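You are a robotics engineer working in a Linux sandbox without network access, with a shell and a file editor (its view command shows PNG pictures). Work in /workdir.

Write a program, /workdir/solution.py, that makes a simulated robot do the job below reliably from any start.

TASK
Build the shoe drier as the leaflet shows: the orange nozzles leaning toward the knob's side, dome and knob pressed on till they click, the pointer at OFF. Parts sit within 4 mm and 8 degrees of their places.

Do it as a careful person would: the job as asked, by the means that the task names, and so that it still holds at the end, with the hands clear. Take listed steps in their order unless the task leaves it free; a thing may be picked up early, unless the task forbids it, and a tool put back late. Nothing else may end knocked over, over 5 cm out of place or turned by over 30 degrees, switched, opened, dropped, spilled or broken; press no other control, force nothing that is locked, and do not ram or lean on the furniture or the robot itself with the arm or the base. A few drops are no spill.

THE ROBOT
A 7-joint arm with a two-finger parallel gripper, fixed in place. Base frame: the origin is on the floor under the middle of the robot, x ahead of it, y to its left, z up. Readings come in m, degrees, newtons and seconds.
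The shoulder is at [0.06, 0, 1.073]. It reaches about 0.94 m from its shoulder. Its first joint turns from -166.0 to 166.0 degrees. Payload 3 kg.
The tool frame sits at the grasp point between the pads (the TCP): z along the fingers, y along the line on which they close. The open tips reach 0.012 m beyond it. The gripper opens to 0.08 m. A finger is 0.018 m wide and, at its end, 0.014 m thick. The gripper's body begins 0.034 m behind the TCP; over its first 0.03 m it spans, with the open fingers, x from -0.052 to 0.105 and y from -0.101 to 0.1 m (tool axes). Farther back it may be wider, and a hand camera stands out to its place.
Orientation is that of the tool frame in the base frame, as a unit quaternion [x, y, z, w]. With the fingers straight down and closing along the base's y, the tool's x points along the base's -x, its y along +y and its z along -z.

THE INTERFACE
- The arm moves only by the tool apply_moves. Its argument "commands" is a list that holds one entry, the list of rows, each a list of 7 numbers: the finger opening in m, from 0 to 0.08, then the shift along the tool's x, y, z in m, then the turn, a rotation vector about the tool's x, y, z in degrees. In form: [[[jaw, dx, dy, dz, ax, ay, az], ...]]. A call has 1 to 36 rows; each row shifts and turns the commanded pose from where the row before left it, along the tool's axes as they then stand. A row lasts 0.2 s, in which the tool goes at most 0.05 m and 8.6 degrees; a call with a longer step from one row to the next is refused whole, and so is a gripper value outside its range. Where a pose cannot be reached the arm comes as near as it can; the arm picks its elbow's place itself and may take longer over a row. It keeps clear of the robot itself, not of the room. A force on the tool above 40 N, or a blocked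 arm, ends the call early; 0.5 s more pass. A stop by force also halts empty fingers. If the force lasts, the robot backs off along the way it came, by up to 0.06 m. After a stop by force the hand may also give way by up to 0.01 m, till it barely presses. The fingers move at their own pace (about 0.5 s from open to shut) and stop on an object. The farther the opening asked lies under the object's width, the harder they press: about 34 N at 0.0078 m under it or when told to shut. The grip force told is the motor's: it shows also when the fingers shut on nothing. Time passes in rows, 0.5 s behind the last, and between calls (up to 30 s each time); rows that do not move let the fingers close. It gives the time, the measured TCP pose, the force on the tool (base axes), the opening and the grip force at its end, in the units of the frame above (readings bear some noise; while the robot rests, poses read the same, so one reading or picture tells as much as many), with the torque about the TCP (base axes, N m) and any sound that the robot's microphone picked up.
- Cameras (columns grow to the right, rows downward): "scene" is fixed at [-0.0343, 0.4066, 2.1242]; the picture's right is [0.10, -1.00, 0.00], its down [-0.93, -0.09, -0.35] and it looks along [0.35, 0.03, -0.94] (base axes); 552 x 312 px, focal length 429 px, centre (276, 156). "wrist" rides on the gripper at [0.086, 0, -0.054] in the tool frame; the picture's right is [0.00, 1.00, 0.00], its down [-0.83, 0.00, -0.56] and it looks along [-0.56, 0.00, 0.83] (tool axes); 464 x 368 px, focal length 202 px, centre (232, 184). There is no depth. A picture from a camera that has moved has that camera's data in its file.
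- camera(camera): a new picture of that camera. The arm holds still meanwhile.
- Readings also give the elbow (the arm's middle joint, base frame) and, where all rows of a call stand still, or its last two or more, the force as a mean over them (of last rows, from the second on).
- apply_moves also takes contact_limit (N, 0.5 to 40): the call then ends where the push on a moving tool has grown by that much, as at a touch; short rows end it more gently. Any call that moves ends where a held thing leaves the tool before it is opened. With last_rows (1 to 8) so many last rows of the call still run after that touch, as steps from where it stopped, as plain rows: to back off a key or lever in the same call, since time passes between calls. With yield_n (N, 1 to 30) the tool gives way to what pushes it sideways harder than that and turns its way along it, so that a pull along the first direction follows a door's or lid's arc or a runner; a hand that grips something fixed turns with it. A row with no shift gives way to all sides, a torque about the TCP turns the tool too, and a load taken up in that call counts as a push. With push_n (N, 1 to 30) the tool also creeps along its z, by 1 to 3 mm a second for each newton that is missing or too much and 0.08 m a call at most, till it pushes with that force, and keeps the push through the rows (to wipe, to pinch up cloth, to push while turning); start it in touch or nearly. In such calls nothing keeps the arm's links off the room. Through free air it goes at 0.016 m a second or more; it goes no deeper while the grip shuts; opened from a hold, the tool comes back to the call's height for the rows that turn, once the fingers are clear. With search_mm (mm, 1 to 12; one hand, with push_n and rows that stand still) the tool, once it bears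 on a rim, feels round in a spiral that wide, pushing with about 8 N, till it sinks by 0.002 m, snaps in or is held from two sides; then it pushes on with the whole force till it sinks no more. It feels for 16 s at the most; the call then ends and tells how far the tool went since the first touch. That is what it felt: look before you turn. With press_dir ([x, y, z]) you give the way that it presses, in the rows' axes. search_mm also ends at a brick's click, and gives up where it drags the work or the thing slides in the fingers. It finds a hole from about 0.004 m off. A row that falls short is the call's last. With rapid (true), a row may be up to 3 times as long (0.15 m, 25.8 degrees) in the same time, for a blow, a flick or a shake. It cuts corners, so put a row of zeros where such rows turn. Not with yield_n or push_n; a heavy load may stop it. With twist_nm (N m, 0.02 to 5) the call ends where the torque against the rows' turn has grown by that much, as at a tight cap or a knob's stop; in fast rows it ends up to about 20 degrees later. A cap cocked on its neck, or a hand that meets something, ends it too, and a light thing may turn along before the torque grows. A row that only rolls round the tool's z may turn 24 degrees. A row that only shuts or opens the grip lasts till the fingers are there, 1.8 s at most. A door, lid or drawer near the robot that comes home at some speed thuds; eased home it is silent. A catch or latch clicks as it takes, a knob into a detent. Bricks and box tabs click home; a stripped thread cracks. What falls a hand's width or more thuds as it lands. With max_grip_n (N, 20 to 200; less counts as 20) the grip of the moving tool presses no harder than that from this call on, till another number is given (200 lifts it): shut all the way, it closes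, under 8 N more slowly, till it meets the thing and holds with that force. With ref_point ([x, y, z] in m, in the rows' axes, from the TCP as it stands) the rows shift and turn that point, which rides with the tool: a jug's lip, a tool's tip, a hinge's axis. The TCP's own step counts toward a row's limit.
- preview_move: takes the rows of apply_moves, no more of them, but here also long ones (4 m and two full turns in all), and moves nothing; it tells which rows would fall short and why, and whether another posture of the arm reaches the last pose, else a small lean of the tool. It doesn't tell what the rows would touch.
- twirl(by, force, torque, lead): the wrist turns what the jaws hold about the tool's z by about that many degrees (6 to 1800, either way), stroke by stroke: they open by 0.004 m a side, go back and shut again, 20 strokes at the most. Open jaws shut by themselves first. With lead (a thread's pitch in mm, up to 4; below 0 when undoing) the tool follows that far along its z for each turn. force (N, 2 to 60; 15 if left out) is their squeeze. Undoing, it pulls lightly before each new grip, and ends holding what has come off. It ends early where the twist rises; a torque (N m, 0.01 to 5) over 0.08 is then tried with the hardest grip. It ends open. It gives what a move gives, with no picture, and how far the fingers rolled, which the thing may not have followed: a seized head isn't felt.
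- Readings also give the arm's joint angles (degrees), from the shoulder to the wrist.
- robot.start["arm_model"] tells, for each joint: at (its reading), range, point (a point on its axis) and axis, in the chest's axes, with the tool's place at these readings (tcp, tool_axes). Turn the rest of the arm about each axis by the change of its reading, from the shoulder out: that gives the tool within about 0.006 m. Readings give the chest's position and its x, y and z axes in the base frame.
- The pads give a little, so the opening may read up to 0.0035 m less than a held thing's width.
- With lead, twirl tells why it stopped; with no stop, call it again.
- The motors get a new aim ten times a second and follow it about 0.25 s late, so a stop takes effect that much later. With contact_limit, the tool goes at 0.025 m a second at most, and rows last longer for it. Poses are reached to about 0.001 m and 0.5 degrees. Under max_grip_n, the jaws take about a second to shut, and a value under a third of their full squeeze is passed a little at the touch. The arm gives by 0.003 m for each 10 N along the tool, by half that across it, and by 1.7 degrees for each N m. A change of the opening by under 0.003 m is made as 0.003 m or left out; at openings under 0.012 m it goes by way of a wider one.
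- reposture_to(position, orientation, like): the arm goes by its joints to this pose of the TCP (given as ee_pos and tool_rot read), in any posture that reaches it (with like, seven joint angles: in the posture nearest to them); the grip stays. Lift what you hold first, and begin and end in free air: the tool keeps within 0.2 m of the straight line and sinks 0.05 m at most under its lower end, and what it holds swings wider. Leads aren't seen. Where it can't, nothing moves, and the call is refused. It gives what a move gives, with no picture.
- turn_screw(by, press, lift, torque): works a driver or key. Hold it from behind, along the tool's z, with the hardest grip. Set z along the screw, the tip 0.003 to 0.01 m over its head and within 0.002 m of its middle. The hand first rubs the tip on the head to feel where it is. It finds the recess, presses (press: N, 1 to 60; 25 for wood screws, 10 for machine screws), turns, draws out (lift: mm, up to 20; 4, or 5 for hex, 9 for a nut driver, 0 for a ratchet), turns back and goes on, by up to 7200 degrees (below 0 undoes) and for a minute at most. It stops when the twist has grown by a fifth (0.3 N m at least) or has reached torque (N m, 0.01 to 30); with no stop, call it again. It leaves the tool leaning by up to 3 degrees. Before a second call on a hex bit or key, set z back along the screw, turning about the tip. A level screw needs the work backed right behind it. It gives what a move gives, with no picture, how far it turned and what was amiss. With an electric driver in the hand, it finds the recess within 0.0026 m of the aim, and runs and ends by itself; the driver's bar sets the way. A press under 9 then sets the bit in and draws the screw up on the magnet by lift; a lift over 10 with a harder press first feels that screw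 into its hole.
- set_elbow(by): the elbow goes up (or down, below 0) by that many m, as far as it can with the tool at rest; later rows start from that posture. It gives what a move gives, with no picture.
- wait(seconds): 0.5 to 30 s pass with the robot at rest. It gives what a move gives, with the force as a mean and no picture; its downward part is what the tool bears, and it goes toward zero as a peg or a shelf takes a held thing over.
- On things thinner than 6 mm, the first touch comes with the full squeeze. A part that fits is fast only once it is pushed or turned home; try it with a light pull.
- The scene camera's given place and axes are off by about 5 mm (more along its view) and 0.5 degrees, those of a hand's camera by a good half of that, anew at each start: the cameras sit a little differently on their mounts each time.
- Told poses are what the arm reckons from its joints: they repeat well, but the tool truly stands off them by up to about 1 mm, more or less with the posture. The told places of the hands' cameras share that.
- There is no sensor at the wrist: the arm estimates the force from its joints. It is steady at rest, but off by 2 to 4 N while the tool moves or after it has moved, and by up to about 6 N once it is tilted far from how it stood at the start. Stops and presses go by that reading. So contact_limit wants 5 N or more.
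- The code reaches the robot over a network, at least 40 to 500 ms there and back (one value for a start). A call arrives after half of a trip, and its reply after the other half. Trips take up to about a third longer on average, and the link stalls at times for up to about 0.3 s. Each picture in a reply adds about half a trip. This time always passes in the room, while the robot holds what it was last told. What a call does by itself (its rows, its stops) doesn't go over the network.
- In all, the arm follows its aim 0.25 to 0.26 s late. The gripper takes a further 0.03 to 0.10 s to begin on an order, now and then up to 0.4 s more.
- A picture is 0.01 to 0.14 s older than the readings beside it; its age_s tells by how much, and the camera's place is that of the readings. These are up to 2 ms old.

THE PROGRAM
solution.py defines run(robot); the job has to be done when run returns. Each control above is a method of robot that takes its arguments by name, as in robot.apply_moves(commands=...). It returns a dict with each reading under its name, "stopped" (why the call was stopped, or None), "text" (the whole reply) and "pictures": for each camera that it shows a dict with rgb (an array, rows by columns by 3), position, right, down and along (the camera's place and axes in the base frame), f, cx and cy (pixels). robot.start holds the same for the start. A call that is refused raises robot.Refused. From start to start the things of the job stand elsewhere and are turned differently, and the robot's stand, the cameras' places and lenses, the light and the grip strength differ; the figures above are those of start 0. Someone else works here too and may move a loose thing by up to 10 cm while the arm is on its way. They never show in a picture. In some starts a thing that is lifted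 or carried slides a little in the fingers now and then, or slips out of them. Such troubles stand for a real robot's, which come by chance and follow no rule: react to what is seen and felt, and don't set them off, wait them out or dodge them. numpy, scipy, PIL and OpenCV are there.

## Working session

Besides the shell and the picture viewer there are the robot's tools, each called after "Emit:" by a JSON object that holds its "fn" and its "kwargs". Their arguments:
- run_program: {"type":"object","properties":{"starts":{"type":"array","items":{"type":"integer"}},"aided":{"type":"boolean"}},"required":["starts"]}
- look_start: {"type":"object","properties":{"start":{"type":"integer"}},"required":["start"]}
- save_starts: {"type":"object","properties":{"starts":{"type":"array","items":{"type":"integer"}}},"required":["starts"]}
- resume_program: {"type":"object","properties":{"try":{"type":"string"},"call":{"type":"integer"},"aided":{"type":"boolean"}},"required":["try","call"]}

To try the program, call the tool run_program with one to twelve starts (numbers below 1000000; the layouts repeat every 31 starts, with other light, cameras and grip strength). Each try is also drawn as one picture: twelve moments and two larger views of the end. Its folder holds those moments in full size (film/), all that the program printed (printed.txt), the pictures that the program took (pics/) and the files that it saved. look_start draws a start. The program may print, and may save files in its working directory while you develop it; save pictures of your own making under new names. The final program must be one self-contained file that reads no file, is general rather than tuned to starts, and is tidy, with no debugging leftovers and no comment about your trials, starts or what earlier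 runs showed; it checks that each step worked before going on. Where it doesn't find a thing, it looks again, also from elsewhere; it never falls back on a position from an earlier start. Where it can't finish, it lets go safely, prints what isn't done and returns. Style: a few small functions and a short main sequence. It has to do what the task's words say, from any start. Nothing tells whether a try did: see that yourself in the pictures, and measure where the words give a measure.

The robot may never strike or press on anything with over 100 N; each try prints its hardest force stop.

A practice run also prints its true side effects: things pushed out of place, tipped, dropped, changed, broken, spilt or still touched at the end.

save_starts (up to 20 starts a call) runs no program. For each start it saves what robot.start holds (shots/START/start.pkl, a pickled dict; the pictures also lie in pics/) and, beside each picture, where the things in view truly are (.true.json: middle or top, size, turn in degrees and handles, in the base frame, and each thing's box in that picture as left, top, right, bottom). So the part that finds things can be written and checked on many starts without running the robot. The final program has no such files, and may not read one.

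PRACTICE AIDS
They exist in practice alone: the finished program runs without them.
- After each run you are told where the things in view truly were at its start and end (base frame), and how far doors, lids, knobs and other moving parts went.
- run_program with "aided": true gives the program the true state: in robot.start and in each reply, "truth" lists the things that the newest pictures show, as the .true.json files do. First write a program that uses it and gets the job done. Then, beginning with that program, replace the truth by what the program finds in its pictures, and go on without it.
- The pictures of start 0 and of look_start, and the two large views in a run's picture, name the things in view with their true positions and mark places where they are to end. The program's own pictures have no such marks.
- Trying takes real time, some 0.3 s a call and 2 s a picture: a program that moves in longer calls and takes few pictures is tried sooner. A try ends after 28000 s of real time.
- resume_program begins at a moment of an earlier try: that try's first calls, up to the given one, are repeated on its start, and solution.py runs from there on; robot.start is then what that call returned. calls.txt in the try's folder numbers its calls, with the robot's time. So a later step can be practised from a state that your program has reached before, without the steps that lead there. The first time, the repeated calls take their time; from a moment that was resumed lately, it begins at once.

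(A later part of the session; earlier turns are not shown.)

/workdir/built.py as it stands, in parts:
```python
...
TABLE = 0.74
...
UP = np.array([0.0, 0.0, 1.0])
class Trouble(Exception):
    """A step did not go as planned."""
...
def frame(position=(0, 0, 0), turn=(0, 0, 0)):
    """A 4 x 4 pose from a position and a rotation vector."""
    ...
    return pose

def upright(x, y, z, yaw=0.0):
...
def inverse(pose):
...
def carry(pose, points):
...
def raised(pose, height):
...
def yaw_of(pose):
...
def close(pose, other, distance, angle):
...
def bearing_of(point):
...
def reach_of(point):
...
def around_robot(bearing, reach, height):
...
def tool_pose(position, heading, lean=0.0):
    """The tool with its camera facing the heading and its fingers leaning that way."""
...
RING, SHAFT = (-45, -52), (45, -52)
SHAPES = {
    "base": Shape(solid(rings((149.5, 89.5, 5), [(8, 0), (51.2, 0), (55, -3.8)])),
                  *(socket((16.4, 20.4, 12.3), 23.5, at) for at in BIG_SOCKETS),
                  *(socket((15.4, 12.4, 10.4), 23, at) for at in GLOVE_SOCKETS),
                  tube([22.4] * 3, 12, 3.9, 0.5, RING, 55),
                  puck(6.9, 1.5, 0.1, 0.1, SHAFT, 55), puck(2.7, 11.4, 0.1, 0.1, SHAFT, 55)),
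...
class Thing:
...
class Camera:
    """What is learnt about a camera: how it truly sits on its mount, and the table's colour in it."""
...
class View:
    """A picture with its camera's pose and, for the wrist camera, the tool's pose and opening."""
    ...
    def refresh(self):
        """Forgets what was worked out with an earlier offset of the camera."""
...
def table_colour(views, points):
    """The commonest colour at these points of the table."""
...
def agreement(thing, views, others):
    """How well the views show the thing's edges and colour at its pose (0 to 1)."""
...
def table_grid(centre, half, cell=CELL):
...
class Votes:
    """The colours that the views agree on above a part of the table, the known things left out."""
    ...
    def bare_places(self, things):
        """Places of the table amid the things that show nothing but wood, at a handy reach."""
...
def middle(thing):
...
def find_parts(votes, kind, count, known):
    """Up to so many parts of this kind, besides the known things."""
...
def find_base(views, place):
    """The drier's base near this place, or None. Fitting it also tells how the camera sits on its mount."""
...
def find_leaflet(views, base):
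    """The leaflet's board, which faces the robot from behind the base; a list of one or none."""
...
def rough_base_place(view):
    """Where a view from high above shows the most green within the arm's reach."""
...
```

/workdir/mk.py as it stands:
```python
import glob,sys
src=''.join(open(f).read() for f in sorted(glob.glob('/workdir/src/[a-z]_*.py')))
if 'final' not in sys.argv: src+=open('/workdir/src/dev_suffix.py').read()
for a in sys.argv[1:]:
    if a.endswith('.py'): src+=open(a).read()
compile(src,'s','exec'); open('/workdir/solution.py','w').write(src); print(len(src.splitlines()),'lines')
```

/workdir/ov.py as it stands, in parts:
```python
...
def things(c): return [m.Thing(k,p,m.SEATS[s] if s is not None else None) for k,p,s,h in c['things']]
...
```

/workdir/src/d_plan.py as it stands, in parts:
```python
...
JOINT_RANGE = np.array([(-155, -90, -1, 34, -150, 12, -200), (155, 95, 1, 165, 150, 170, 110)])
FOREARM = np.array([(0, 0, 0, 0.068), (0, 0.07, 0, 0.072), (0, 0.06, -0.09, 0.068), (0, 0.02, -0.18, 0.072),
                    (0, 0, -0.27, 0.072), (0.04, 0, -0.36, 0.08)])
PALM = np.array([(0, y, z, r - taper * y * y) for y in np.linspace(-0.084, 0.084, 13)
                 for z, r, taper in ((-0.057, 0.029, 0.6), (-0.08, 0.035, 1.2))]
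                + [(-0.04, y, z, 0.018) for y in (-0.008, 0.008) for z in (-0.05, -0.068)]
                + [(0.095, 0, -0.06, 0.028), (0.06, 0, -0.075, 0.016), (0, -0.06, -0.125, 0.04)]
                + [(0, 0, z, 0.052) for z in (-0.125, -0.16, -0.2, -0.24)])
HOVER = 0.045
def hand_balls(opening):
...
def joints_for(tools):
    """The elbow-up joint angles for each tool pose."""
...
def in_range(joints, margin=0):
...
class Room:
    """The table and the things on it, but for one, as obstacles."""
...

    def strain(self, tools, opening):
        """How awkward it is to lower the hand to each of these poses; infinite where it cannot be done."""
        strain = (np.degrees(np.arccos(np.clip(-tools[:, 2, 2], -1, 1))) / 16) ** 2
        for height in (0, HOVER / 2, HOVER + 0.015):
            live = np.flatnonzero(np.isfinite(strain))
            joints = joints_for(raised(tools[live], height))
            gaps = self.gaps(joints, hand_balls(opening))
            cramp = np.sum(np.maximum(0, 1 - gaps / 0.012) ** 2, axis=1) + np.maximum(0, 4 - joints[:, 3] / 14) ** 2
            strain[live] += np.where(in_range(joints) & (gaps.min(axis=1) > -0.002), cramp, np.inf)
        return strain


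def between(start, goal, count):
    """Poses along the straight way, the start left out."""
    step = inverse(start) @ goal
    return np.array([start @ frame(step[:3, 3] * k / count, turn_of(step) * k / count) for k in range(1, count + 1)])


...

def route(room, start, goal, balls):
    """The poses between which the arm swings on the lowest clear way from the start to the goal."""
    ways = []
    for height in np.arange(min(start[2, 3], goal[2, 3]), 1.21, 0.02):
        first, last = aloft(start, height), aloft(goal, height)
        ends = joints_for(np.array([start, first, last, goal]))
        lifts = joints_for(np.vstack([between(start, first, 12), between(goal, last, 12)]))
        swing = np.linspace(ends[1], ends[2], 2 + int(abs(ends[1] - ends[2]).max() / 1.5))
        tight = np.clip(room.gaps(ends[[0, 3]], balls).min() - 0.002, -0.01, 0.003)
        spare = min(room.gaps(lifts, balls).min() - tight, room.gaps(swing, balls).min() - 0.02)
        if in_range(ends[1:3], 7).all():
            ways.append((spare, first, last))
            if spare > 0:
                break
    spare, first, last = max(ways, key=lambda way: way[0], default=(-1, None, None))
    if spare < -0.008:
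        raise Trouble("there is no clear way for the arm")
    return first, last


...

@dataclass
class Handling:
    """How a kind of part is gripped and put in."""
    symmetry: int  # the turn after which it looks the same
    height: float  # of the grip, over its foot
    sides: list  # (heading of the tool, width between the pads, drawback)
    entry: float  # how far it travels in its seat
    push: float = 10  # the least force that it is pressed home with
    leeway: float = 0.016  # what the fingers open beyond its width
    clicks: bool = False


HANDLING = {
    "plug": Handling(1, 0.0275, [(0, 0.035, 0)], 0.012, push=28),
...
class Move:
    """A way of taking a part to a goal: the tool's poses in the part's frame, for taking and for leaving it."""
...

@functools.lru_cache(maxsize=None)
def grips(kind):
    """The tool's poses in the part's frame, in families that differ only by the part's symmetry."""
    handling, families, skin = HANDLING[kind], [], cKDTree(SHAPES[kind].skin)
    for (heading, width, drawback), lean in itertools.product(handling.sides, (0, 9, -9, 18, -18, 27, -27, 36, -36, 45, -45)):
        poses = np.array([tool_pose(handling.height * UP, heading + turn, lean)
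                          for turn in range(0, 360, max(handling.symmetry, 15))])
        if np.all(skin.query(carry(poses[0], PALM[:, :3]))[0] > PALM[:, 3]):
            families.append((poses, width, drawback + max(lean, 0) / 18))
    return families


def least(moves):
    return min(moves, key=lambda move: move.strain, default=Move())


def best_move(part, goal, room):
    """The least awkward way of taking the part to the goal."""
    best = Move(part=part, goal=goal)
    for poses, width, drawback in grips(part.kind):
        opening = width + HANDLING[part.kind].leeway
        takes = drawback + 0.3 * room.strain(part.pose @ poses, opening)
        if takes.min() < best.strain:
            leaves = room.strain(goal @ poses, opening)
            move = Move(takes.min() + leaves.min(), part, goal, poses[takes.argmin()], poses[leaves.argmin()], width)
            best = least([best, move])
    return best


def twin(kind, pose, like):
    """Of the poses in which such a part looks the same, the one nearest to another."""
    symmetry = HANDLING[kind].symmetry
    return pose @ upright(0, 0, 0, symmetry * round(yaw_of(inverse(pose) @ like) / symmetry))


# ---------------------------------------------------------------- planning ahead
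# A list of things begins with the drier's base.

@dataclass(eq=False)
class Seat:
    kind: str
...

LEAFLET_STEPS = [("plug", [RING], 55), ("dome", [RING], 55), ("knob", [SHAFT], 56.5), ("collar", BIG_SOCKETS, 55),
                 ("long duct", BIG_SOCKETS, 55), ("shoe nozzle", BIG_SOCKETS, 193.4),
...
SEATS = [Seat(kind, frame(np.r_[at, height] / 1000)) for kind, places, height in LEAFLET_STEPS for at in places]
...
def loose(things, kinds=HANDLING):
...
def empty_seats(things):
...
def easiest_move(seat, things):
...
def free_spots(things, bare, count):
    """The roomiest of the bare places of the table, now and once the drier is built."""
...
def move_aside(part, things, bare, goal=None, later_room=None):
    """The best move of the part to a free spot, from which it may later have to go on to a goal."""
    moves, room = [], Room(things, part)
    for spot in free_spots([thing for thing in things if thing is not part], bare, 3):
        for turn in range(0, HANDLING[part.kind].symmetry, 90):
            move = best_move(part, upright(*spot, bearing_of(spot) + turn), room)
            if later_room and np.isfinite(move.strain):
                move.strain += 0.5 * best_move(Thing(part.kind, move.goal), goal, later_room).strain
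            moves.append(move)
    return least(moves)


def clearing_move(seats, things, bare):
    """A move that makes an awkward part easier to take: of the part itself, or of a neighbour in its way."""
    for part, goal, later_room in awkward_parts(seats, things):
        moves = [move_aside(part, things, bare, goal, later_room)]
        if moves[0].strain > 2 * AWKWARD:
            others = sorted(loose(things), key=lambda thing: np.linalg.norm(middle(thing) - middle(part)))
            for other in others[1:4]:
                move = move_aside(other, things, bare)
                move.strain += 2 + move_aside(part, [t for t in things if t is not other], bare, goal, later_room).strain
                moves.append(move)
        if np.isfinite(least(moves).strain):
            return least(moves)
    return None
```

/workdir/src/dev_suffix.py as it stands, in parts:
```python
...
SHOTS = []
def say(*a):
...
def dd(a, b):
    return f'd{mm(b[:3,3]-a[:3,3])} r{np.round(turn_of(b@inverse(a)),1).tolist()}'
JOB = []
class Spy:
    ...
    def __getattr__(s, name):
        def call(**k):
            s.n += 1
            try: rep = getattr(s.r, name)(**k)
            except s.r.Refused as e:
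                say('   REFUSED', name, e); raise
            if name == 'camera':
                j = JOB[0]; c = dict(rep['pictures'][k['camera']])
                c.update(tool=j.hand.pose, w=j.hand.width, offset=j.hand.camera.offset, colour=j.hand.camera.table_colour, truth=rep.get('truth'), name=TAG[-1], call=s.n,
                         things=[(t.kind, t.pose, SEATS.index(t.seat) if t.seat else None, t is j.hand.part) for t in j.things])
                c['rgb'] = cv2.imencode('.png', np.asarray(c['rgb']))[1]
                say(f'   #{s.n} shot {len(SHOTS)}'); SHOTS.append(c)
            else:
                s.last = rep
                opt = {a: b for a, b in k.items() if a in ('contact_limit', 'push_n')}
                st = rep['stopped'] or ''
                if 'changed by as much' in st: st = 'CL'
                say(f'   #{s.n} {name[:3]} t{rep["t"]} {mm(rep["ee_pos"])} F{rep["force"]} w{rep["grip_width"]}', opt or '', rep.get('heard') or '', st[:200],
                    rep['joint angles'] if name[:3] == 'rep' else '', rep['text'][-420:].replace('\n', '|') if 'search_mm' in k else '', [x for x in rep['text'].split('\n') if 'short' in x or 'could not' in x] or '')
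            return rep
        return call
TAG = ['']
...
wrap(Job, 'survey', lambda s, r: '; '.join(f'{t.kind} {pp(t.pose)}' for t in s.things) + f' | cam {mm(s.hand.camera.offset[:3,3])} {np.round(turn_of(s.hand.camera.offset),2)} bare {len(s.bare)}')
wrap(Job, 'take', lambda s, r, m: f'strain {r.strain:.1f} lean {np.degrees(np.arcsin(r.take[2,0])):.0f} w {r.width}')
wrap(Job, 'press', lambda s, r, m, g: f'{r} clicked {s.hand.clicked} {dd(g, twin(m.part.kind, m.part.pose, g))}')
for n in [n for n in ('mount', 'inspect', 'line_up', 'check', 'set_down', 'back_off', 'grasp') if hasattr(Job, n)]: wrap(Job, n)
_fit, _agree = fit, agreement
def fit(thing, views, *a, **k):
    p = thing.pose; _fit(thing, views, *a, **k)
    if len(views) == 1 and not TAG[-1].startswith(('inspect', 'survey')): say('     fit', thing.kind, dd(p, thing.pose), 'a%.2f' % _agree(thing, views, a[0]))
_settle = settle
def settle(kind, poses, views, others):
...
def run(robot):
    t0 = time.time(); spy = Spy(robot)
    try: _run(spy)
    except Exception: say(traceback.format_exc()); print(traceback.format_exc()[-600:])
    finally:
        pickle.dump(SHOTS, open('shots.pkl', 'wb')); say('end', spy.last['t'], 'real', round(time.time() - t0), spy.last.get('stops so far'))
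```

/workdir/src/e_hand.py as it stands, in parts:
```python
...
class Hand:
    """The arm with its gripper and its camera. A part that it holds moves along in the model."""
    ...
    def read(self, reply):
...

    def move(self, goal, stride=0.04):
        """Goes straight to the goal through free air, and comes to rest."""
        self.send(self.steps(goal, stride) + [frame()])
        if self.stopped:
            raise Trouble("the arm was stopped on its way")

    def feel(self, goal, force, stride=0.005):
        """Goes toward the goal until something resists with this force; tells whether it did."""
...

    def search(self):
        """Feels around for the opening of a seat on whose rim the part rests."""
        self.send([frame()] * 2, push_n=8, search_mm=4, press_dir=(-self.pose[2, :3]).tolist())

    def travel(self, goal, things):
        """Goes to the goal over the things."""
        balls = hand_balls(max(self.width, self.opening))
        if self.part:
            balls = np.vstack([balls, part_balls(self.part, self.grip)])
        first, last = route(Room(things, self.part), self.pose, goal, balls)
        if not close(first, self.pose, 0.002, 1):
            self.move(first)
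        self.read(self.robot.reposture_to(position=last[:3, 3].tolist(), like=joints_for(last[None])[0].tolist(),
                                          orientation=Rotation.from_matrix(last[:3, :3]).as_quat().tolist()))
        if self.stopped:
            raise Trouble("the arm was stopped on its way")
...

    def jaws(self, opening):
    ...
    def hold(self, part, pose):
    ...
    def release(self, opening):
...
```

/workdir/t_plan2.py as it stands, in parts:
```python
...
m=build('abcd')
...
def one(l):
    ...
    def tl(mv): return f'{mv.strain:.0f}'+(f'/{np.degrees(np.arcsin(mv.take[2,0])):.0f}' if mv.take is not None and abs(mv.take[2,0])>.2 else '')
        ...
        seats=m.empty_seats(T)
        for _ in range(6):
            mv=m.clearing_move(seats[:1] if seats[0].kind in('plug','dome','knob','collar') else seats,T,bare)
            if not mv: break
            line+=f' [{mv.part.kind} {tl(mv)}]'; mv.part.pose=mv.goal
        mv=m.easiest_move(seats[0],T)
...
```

View /workdir/v/a.png

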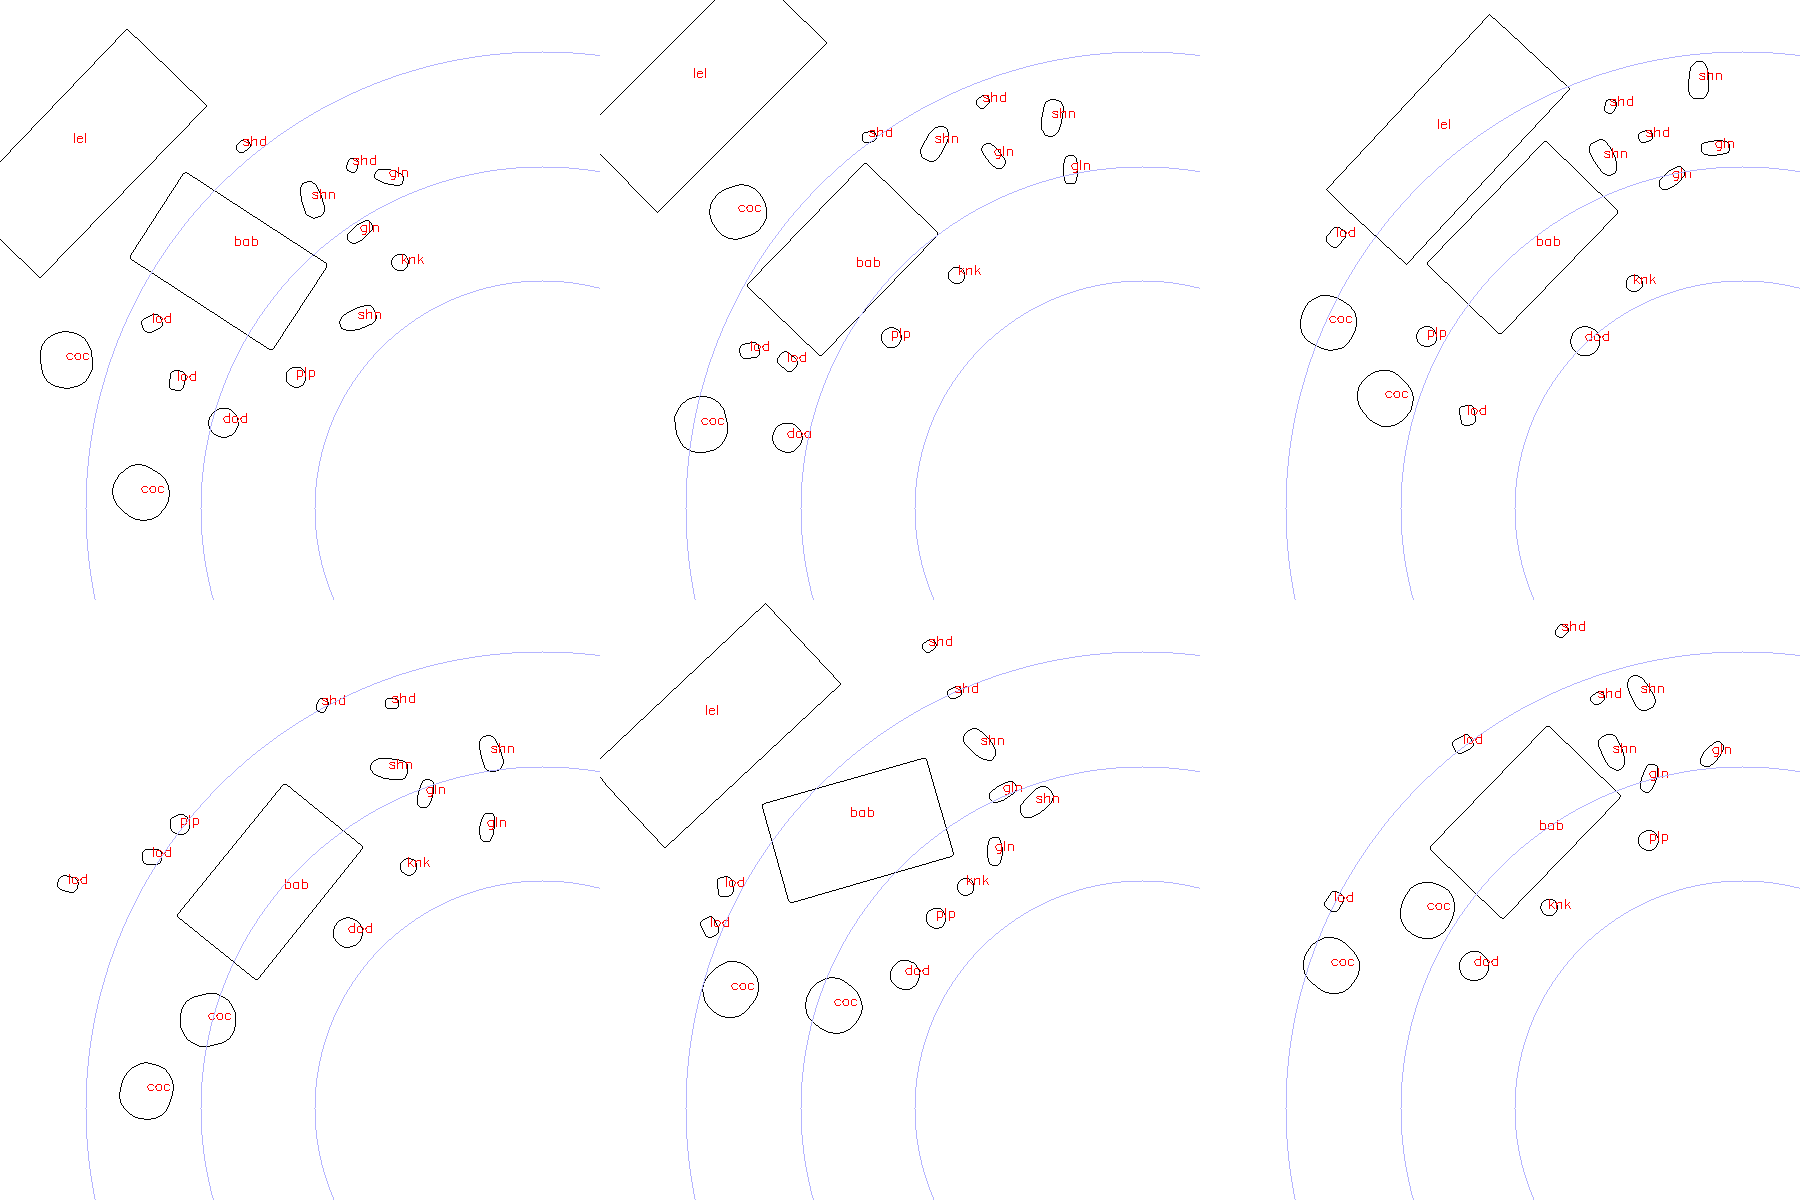

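```bash
cd /workdir && cat > ed.py <<'E'
def sub(path,a,b):
    path='/workdir/src/'+path; s=open(path).read(); assert s.count(a)==1,(path,s.count(a),a); open(path,'w').write(s.replace(a,b))
def cut(path,a,b,new):
    "replaces from a up to (not including) b; b=None: to the end"
    path='/workdir/src/'+path; s=open(path).read(); assert s.count(a)==1,(path,s.count(a),a); i=s.index(a); j=len(s) if b is None else s.index(b,i+1)
    open(path,'w').write(s[:i]+new+s[j:])
E
python - <<'E'
from ed import *
cut('d_plan.py','    def strain(self, tools, opening):','\n\ndef between','''    def strain(self, tools, opening):
        """How awkward it is to lower the hand to each of these poses; infinite where it cannot be done."""
        shape, tools = tools.shape[:-2], tools.reshape(-1, 4, 4)
        strain = (np.degrees(np.arccos(np.clip(-tools[:, 2, 2], -1, 1))) / 16) ** 2
        for height in (0, HOVER / 2, HOVER + 0.015):
            joints = joints_for(raised(tools, height))
            live = np.isfinite(strain) & in_range(joints)
            strain[~live] = np.inf
            if live.any():
                gaps = self.gaps(joints[live], hand_balls(opening))
                cramp = np.sum(np.maximum(0, 1 - gaps / 0.012) ** 2, axis=1) + np.maximum(0, 4 - joints[live, 3] / 14) ** 2
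                strain[live] += np.where(gaps.min(axis=1) > -0.002, cramp, np.inf)
        return strain.reshape(shape)
''')
sub('d_plan.py','''FOREARM = np.array([(0, 0, 0, 0.068), (0, 0.07, 0, 0.072), (0, 0.06, -0.09, 0.068),''','''FOREARM = np.array([(0, 0, 0, 0.063), (0, 0.07, 0, 0.068), (0, 0.06, -0.09, 0.066),''')
cut('d_plan.py','    sides: list','    entry: float','''    sides: list  # (headings of the tool, width between the pads, drawback)
''')
cut('d_plan.py','HANDLING = {','@dataclass\nclass Move','''ALL_ROUND = range(0, 360, 15)
HANDLING = {
    "plug": Handling(1, 0.0275, [([0], 0.035, 0)], 0.012, push=28),
    "dome": Handling(1, 0.026, [([0], 0.0512, 0)], 0.012, push=28, clicks=True),
    "knob": Handling(360, 0.017, [(ALL_ROUND, 0.0288, 0)], 0.010, push=28, clicks=True),
    "collar": Handling(180, 0.023, [([90], 0.0402, 0), ([0], 0.0482, 0.5)], 0.0235, leeway=0.009),
    "long duct": Handling(180, 0.143, [([90], 0.026, 0), ([0], 0.034, 1)], 0.0235),
    "short duct": Handling(180, 0.085, [([0], 0.018, 0), ([90], 0.024, 2)], 0.023),
    "shoe nozzle": Handling(360, 0.042, [([90, 270], 0.0344, 0)], 0.0216),
    "glove nozzle": Handling(180, 0.052, [([0], 0.0202, 0), ([90], 0.0498, 4)], 0.018),
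}
CROSSWISE = {"collar": 0.05, "long duct": 0.036, "short duct": 0.025}  # widths of grips that ignore the flats


''')
cut('d_plan.py','@functools.lru_cache(maxsize=None)\ndef grips','def twin','''@functools.lru_cache(maxsize=None)
def grips(kind, crosswise):
    """For each width, the tool's poses in the part's frame, with their drawbacks. The poses in a row
    differ only by the part's symmetry."""
    handling, classes, skin = HANDLING[kind], [], cKDTree(SHAPES[kind].skin)
    sides = handling.sides + ([(range(0, 180, 10), CROSSWISE[kind], 4)] if crosswise and kind in CROSSWISE else [])
    for headings, width, drawback in sides:
        rows = list(itertools.product(headings, np.arange(-54, 55, 3 if crosswise else 4.5)))
        poses = np.array([[tool_pose(handling.height * UP, heading + turn, lean)
                           for turn in range(0, 360, max(handling.symmetry, 15))] for heading, lean in rows])
        clear = [np.all(skin.query(carry(pose, PALM[:, :3]))[0] > PALM[:, 3]) for pose in poses[:, 0]]
        classes.append((poses[clear], width, drawback + np.maximum(np.array(rows)[clear, 1], 0) / 18))
    return classes


def least(moves):
    return min(moves, key=lambda move: move.strain, default=Move())


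def best_moves(part, goals, room, crosswise=False):
    """For each goal, the least awkward way of taking the part there."""
    moves = [Move(part=part, goal=goal) for goal in goals]
    for poses, width, drawbacks in grips(part.kind, crosswise):
        opening = width + HANDLING[part.kind].leeway
        takes = drawbacks[:, None] + 0.3 * room.strain(part.pose @ poses, opening)
        rows = np.argsort(takes.min(axis=1))[:60]
        poses, takes = poses[rows], takes[rows]
        leaves = room.strain(np.array(goals)[:, None, None] @ poses, opening)
        for n, strains in enumerate(takes.min(axis=1) + leaves.min(axis=2)):
            row = strains.argmin()
            take, leave = poses[row, takes[row].argmin()], poses[row, leaves[n, row].argmin()]
            moves[n] = least([moves[n], Move(strains[row], part, goals[n], take, leave, width)])
    return moves


def best_move(part, goal, room, crosswise=False):
    return best_moves(part, [goal], room, crosswise)[0]


''')
cut('d_plan.py','    moves, room = [], Room(things, part)\n    for spot','def clearing_move','''    places = [upright(*spot, bearing_of(spot) + turn) for turn in range(0, HANDLING[part.kind].symmetry, 90)
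              for spot in free_spots([thing for thing in things if thing is not part], bare, 4)]
    moves = best_moves(part, places, Room(things, part), crosswise=True)
    for move in moves:
        if later_room and np.isfinite(move.strain):
            move.strain += 0.5 * best_move(Thing(part.kind, move.goal), goal, later_room).strain
    return least(moves)


''')
sub('d_plan.py','''    places = [upright(*spot, bearing_of(spot) + turn) for turn in range(0, HANDLING[part.kind].symmetry, 90)
              for spot in free_spots([thing for thing in things if thing is not part], bare, 4)]
''','''    spots = free_spots([thing for thing in things if thing is not part], bare, 4)
    places = [upright(*spot, bearing_of(spot) + turn) for spot in spots for turn in range(0, HANDLING[part.kind].symmetry, 90)]
''')
s=open('t_plan2.py').read()
s=s.replace("""        for _ in range(6):
            mv=m.clearing_move(seats[:1] if seats[0].kind in('plug','dome','knob','collar') else seats,T,bare)""","""        for _ in range(6):
            mv=m.clearing_move(seats if seats[0] is m.SEATS[5] else seats[:1],T,bare)""").replace("[{mv.part.kind} {tl(mv)}]","[{mv.part.kind} {tl(mv)} w{mv.width*1000:.0f}]")
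open('t_plan2.py','w').write(s)
E
export OMP_NUM_THREADS=1 OPENBLAS_NUM_THREADS=1; time python t_plan2.py
```

```text
0 n15 [short duct 2 w18] [short duct 4/21 w24] short duct:6 glove nozzle:4 t10
1 n15 [short duct 12/33 w25] short duct:3 t11
2 n15 [long duct 12 w26] [collar 10/30 w50] [short duct 6 w24] short duct:6 glove nozzle:3 t18
3 n15 [collar 6/12 w50] [long duct 7/33 w26] [short duct 4/21 w24] t11
4 n15 [long duct 6/33 w26] t6
5 n15 [short duct 11/45 w18] long duct:3/-18 shoe nozzle:3/22 t8
6 n15 [short duct 6/24 w18] long duct:4/22 t7
7 n15 t5
8 n15 [long duct 6/-24 w34] t7
9 n15 t5
10 n15 t5
11 n15 [long duct 8/24 w36] [shoe nozzle 6/-30 w34] t8
12 n15 [collar 11/33 w50] t13
13 n15 collar:3 short duct:7 glove nozzle:5 t5
14 n15 collar:5/-18 long duct:3/18 t5
15 n15 [short duct 4 w18] t8
16 n15 t6
17 n15 t5
18 n15 long duct:4/22 t5
19 n15 [shoe nozzle 6/24 w34] t6
20 n15 t5
21 n15 t5
22 n14 t4
23 n14 [knob 6/12 w29] [short duct 3 w18] short duct:5 short duct:4 glove nozzle:6 glove nozzle:5 t10
24 n14 collar:5/22 t4
25 n14 [long duct 8/33 w34] t6
26 n14 [short duct 2 w18] t8
27 n14 [knob 6/30 w29] [short duct 11/36 w25] t13
28 n14 t4
29 n14 [long duct 17/48 w36] t8
30 n14 t4
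real	1m55.043s
user	3m44.858s
sys	0m0.229s
```

```bash
cd /workdir && python - <<'E'
from ed import *
sub('d_plan.py','("knob", [SHAFT], 56.5)','("knob", [SHAFT], 57)')
sub('d_plan.py','''def route(room, start, goal, balls):''','''def route(room, start, goal, balls, floor):''')
sub('d_plan.py','np.arange(min(start[2, 3], goal[2, 3]), 1.21, 0.02)','np.arange(max(floor, min(start[2, 3], goal[2, 3])), 1.21, 0.02)')
sub('e_hand.py','''    def move(self, goal, stride=0.04):
        """Goes straight to the goal through free air, and comes to rest."""
''','''    def move(self, goal):
        """Goes straight to the goal through free air, downward only slowly, and comes to rest."""
        stride = 0.03 if goal[2, 3] > self.pose[2, 3] else 0.011
''')
sub('e_hand.py','''    def travel(self, goal, things):
        """Goes to the goal over the things."""''','''    def travel(self, goal, things, floor=0.0):
        """Goes to the goal over the things, swinging no lower than the floor."""''')
sub('e_hand.py','self.pose, goal, balls)','self.pose, goal, balls, floor)')
sub('e_hand.py','''    def search(self):''','''    def rise(self, height=HOVER):
        self.move(raised(self.pose, height))

    def search(self):''')
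E
cat > src/f_task.py <<'E'


# ---------------------------------------------------------------- the job

SEARCH_ORDER = ["shoe nozzle", "glove nozzle", "plug", "long duct", "collar", "short duct", "dome", "knob"]
IN_HAND = (0.0015, 0.0015, 0.0007, 1.5, 1.5, 3)
UNDER_HAND = (0.003, 0.003, 0.0007, 0.2, 0.2, 1)
IN_SOCKET = (0.0003, 0.0003, 0.0005, 1, 1, 2)
ON_SEAT = (0.0007, 0.0007, 0.003, 1, 1, 5)
CLOSE_UP = (4, 3, 2, 1.5, 1, 0.7)


def survey_poses(place, things):
    """Poses that show the table around this place from the front, from behind and from above."""
    bearing, reach = bearing_of(place), min(reach_of(place), 0.72)
    low = 1.08 if any(thing.seat and thing.kind == "long duct" for thing in things) else 1.03
    return ([tool_pose(around_robot(bearing + turn, 0.53, 1.16), bearing + turn, -10) for turn in (-32, 3, 38)]
            + [tool_pose(around_robot(bearing + turn, 0.76, 1.14), bearing + turn + 180, -15) for turn in (35, 12, -10, -30)]
            + [tool_pose(around_robot(bearing, reach, low), bearing + turn) for turn in (90, -90)])


def without(things, thing):
    return [other for other in things if other is not thing]


class Job:
    """What is known of the table, and the steps of the work."""

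    def __init__(self, robot):
        self.robot, self.hand, self.things, self.bare, self.origin = robot, Hand(robot), [], None, None
        self.looked_ahead = False

    @property
    def base(self):
        return self.things[0]

    def put_base(self, pose):
        """Takes over a new pose of the base, and of the parts on it."""
        change = upright(*pose[:2, 3], TABLE, yaw_of(pose)) @ inverse(self.base.pose)
        for thing in self.things:
            if thing is self.base or thing.seat:
                thing.pose = change @ thing.pose

    def survey(self):
        """Finds the base, the leaflet and all loose parts."""
        hand, views = self.hand, []
        place = middle(self.base) if self.things else rough_base_place(View(self.robot.start["pictures"]["scene"], Camera()))[0]
        for pose in survey_poses(place, self.things):
            hand.travel(pose, self.things, floor=1.03)
            views.append(hand.look())
        hand.camera.table_colour = table_colour(views, table_grid(place, 0.3, 0.01))
        if self.things:
            self.things = [thing for thing in self.things if thing not in loose(self.things)]
        else:
            base = find_base(views, place)
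            if not base:
                raise Trouble("the drier's base was not found")
            for view in views:
                view.refresh()
            self.things = [base] + find_leaflet(views, base)
        votes = Votes(views, middle(self.base), 0.7, self.things)
        for kind in SEARCH_ORDER:
            count = sum(seat.kind == kind for seat in empty_seats(self.things))
            self.things += find_parts(votes, kind, count, self.things) if count else []
        self.bare, self.looked_ahead = votes.bare_places(self.things), False

    def inspect(self, part, any_yaw=False):
        """Looks closely at a loose part and corrects its pose."""
        turns = (0, -30, 30, -60, 60, 90) if any_yaw and HANDLING[part.kind].symmetry == 180 else (0,)
        poses = [part.pose @ upright(0, 0, 0, turn) for turn in turns]
        score, seen = settle(part.kind, poses, [self.hand.look()], without(self.things, part))
        if score < 0.3:
            raise Trouble(f"the {part.kind} is not where it was")
        part.pose = twin(part.kind, upright(*seen.pose[:2, 3], TABLE, yaw_of(seen.pose)), part.pose)

    def take(self, move, crosswise=False):
        """Grips the part and lifts it; gives the move as it then stands."""
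        hand, part = self.hand, move.part
        for _ in range(3):
            if not np.isfinite(move.strain):
                break
            before, hand.opening = part.pose, move.opening
            hand.travel(raised(part.pose @ move.take, HOVER), self.things)
            self.inspect(part, any_yaw=True)
            if close(part.pose, before, 0.006, 10):
                self.grasp(move)
                return move
            move = best_move(part, move.goal, Room(self.things, part), crosswise)
        raise Trouble(f"the {part.kind} cannot be reached")

    def grasp(self, move):
        hand, part = self.hand, move.part
        hand.move(raised(part.pose @ move.take, 0.035))
        if hand.feel(part.pose @ move.take, 8):
            raise Trouble(f"the fingers met something on their way to the {part.kind}")
        self.inspect(part)
        if not close(hand.pose, part.pose @ move.take, 0.005, 12):
            raise Trouble(f"the {part.kind} has moved")
        hand.move(part.pose @ move.take)
        hand.jaws(0)
        if not 0.65 * move.width < hand.width < move.width + 0.004:
            raise Trouble(f"the {part.kind} is not rightly between the fingers")
        self.origin = replace(move, goal=part.pose, leave=move.take)
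        hand.hold(part, part.pose)
        hand.rise()

    def measure_grip(self, view):
        """Corrects the pose of the part in the hand, where it may have slid or turned."""
        hand, others = self.hand, without(self.things, self.hand.part)

        def trial(pose):
            part = Thing(hand.part.kind, pose)
            fit(part, [view], others, IN_HAND, CLOSE_UP, axes=frame(hand.pose[:3, 3]))
            return agreement(part, [view], others), part.pose

        score, pose = trial(hand.part.pose)
        if score < 0.45 or not close(pose, hand.part.pose, 0.0025, 4):
            starts = [hand.part.pose @ upright(0, 0, 0, turn) for turn in (-60, -30, 30, 60)]
            starts += [raised(hand.pose @ frame(turn=(0, swing, 0)) @ hand.grip, -drop)
                       for swing in (-16, -8, 0, 8, 16) for drop in (0, 0.004, 0.008, 0.012)]
            score, pose = trial(max([(score + 0.03, pose), *map(trial, starts)], key=lambda found: found[0])[1])
        hand.hold(hand.part, pose)

    def measure_base(self, view):
        """The base's pose as this view gives it."""
        base = replace(self.base)
        fit(base, [view], self.things[1:], UNDER_HAND, CLOSE_UP)
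        if agreement(base, [view], self.things[1:]) < 0.25:
            raise Trouble("the base is not where it was")
        self.put_base(base.pose)
        return base.pose

    def measure_seat(self, view, base, seat):
        """The seat's pose in the base's frame; that of a nozzle leans with the duct under it."""
        for duct in self.things:
            if duct.seat and "duct" in duct.kind and "nozzle" in seat.kind and all(duct.seat.place[:2, 3] == seat.place[:2, 3]):
                seen = Thing(duct.kind, base @ duct.seat.place)
                fit(seen, [view], without(self.things, duct), IN_SOCKET, CLOSE_UP)
                return inverse(base) @ seen.pose @ inverse(duct.seat.place) @ seat.place
        return seat.place

    def tool_for(self, goal, move, height=0.0):
        """Where the tool has to be for the part in the hand to stand so high over the goal."""
        like = move.goal @ move.leave @ self.hand.grip
        return raised(twin(move.part.kind, goal, like), height) @ inverse(self.hand.grip)

    def line_up(self, move, seat):
        """Brings the part in the hand just over its seat, by sight; gives the seat's pose."""
        hand, height, place = self.hand, HANDLING[seat.kind].entry + 0.006, None
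        hand.travel(self.tool_for(self.base.pose @ seat.place, move, 0.055), self.things)
        for look in range(4):
            view = hand.look()
            self.measure_grip(view)
            base = self.measure_base(view)
            place = self.measure_seat(view, base, seat) if place is None else place
            tool = self.tool_for(base @ place, move, height)
            settled = close(tool, hand.pose, 0.002, 2)
            hand.move(tool)
            if settled:
                break
        return base @ place

    def press(self, move, goal, search):
        """Lowers the part into its seat and presses it home; tells whether it went in."""
        hand, handling = self.hand, HANDLING[move.part.kind]

        def gap():
            return move.part.pose[2, 3] - goal[2, 3]

        hand.clicked = False
        hand.feel(self.tool_for(goal, move, -0.005), 7, 0.003)
        if search and gap() > handling.entry - 0.003:
            hand.search()
        for force in (handling.push, min(handling.push + 12, 33)):
            hand.feel(raised(hand.pose, -gap() - 0.004 - force * 0.0004), force, 0.0015)
            if (hand.clicked if handling.clicks else gap() < 0.002) or gap() > handling.entry - 0.003:
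                break
        return hand.clicked or gap() < handling.entry / 2

    def check(self, part):
        """Looks whether the part sits on its seat."""
        view = self.hand.look()
        goal, others = self.measure_base(view) @ part.seat.place, without(self.things, part)
        seen = Thing(part.kind, goal)
        fit(seen, [view], others, ON_SEAT, CLOSE_UP)
        if agreement(seen, [view], others) < 0.25 or not close(twin(part.kind, seen.pose, goal), goal, 0.0035, 7):
            raise Trouble(f"the {part.kind} does not sit on its seat")

    def mount(self, seat):
        hand, move = self.hand, easiest_move(seat, self.things)
        if not move.part:
            raise Trouble(f"no {seat.kind} was found")
        move = self.take(move)
        for attempt in range(3):
            goal = self.line_up(move, seat)
            if self.press(move, goal, search=attempt > 0) or hand.feel(raised(hand.pose, 0.025), 7, 0.002):
                break
        else:
            raise Trouble(f"the {seat.kind} does not go in")
        hand.release(move.opening)
        move.part.pose, move.part.seat = self.base.pose @ seat.place, seat
        hand.rise()
        self.check(move.part)

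    def set_down(self, move):
        """Stands the part in the hand on the table, at the move's goal."""
        hand = self.hand
        hand.travel(self.tool_for(move.goal, move, HOVER), self.things)
        self.measure_grip(hand.look())
        goal = upright(*move.goal[:3, 3], yaw_of(move.part.pose))
        hand.move(self.tool_for(goal, move, 0.015))
        hand.feel(self.tool_for(goal, move, -0.006), 7, 0.003)
        hand.release(move.opening)
        move.part.pose = upright(*move.part.pose[:2, 3], TABLE, yaw_of(move.part.pose))
        hand.rise()
        self.inspect(move.part, any_yaw=True)

    def make_room(self):
        """Moves parts aside that would be hard to take: for the next step, and for all before tall parts go up."""
        seats = empty_seats(self.things)
        if self.looked_ahead or seats[0].kind in ("plug", "dome", "knob", "collar"):
            seats = seats[:1]
        else:
            self.looked_ahead = True
        for _ in range(6):
            move = clearing_move(seats, self.things, self.bare)
            if not move:
                break
            self.set_down(self.take(move, crosswise=True))

    def back_off(self):
        """Puts back what the hand holds, and lifts the open hand."""
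        hand = self.hand
        if hand.part and not hand.feel(raised(hand.pose, 0.03), 7):
            self.set_down(self.origin)
        else:
            hand.release(min(0.08, max(hand.opening, hand.width + 0.012)))
            hand.rise()

    def withdraw(self):
        bearing = bearing_of(self.hand.pose[:3, 3])
        self.hand.travel(tool_pose(around_robot(bearing, 0.4, 1.15), bearing), self.things, floor=1.03)


def run(robot):
    job, surveyed = Job(robot), False
    for _ in range(4):
        try:
            if surveyed:
                job.back_off()
            surveyed = True
            job.survey()
            while empty_seats(job.things):
                job.make_room()
                job.mount(empty_seats(job.things)[0])
            break
        except (Trouble, robot.Refused) as trouble:
            print("Trouble:", trouble)
    job.withdraw()
    missing = [seat.kind for seat in empty_seats(job.things)]
    print("Not mounted: " + ", ".join(missing) if missing else "The shoe drier is built.")
E
python - <<'E'
from ed import *
sub('dev_suffix.py',"lambda s, r, m: f'strain","lambda s, r, m: f'strain")
sub('dev_suffix.py',"""                say(f'   #{s.n} shot {len(SHOTS)}'); SHOTS.append(c)
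""","""                say(f'   #{s.n} shot {len(SHOTS)}'); SHOTS.append(c)
                for t in c['truth'] or []:
                    if t['name'] in ('shoe drier leaflet',): continue
                    old = [x for x in TRUE if x[0] == t['name']]; h = j.hand.pose[:3, 3]
                    d = min([np.linalg.norm(np.subtract(x[1], t['centre'])) for x in old] + [9])
                    near = np.linalg.norm(np.subtract(t['centre'], h)[:2]) < .03
                    if d > .003 and not near and not TAG[-1].startswith('survey') or (d > .003 and TAG[-1].startswith('survey') and len(SHOTS) > 9) or (t['tilt'] > 3 and d > .001): say('  TRUTH', t['name'], t['centre'], t['yaw'], 'tilt', t['tilt'], 'd%.3f' % d, 'held' if near else '')
                    if d > .001: TRUE.append((t['name'], t['centre']))
""")
sub('dev_suffix.py',"JOB = []","JOB = []; TRUE = []")
sub('dev_suffix.py',"    if len(views) == 1 and not","    if len(views) == 1 and QUIET[0] < 3 and not")
sub('dev_suffix.py',"_fit, _agree = fit, agreement","""QUIET = [0]
_mg = Job.measure_grip
def _measure_grip(self, view):
    p = self.hand.part.pose; QUIET[0] = 9; t0 = time.process_time()
    try: _mg(self, view)
    finally: QUIET[0] = 0
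    say('     grip', dd(p, twin(self.hand.part.kind, self.hand.part.pose, p)), 'a%.2f' % _agree(self.hand.part, [view], self.things), 'MULTI' if time.process_time() - t0 > .6 else '')
Job.measure_grip = _measure_grip
_fit, _agree = fit, agreement""")
sub('dev_suffix.py',"lambda s, r, m, g: f'{r} clicked","lambda s, r, m, g: f'{r} clicked")
sub('dev_suffix.py',"'real', round(time.time() - t0),","'real', round(time.time() - t0), 'cpu', round(time.process_time()),")
E
cat > lg.py <<'E'
"""lg.py RUNPREFIX : short digest of the logs"""
import sys,glob,re
for f in sorted(glob.glob(f'/workdir/runs/{sys.argv[1]}*/log.txt')):
    out=[]; cur=''; lows=[]
    L=open(f).read().split('\n')
    for i,l in enumerate(L):
        s=l.strip()
        if s.startswith('> mount'): cur=s[8:]
        if s.startswith('> set_down'): out.append('ASIDE '+s[11:])
        if s.startswith('!!') and not L[i-1].strip().startswith('!!'): out.append(f'[{i}] '+s)
        if s.startswith(('TRUTH','REFUSED','Traceback','end')): out.append(f'[{i}] '+s[:170])
        if 'MULTI' in s: out.append(f'[{i}] {cur} '+s)
        if s.startswith('= press False'): out.append(f'[{i}] {cur} '+s[:70])
        if s.startswith('= press True') and cur in('dome','knob') and 'clicked False' in s: out.append(f'[{i}] {cur} NOCLICK '+s[:70])
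        if s.startswith('#') and re.search('passed its limit|blocked|short|could not|thud|pop|crack',s): out.append(f'[{i}] {cur} '+s[:230])
        a=re.search(r' a(0\.\d\d)',s)
        if a and float(a[1])<.42: lows.append(f'{i}:{s.split(" d[")[0].split(" a0")[0]} {a[1]}')
    print('==',f.split('/')[-2]); print('\n'.join('  '+o for o in out))
    if lows: print('  low:',', '.join(lows[:10]))
E
python mk.py
```

```text
1320 lines
```

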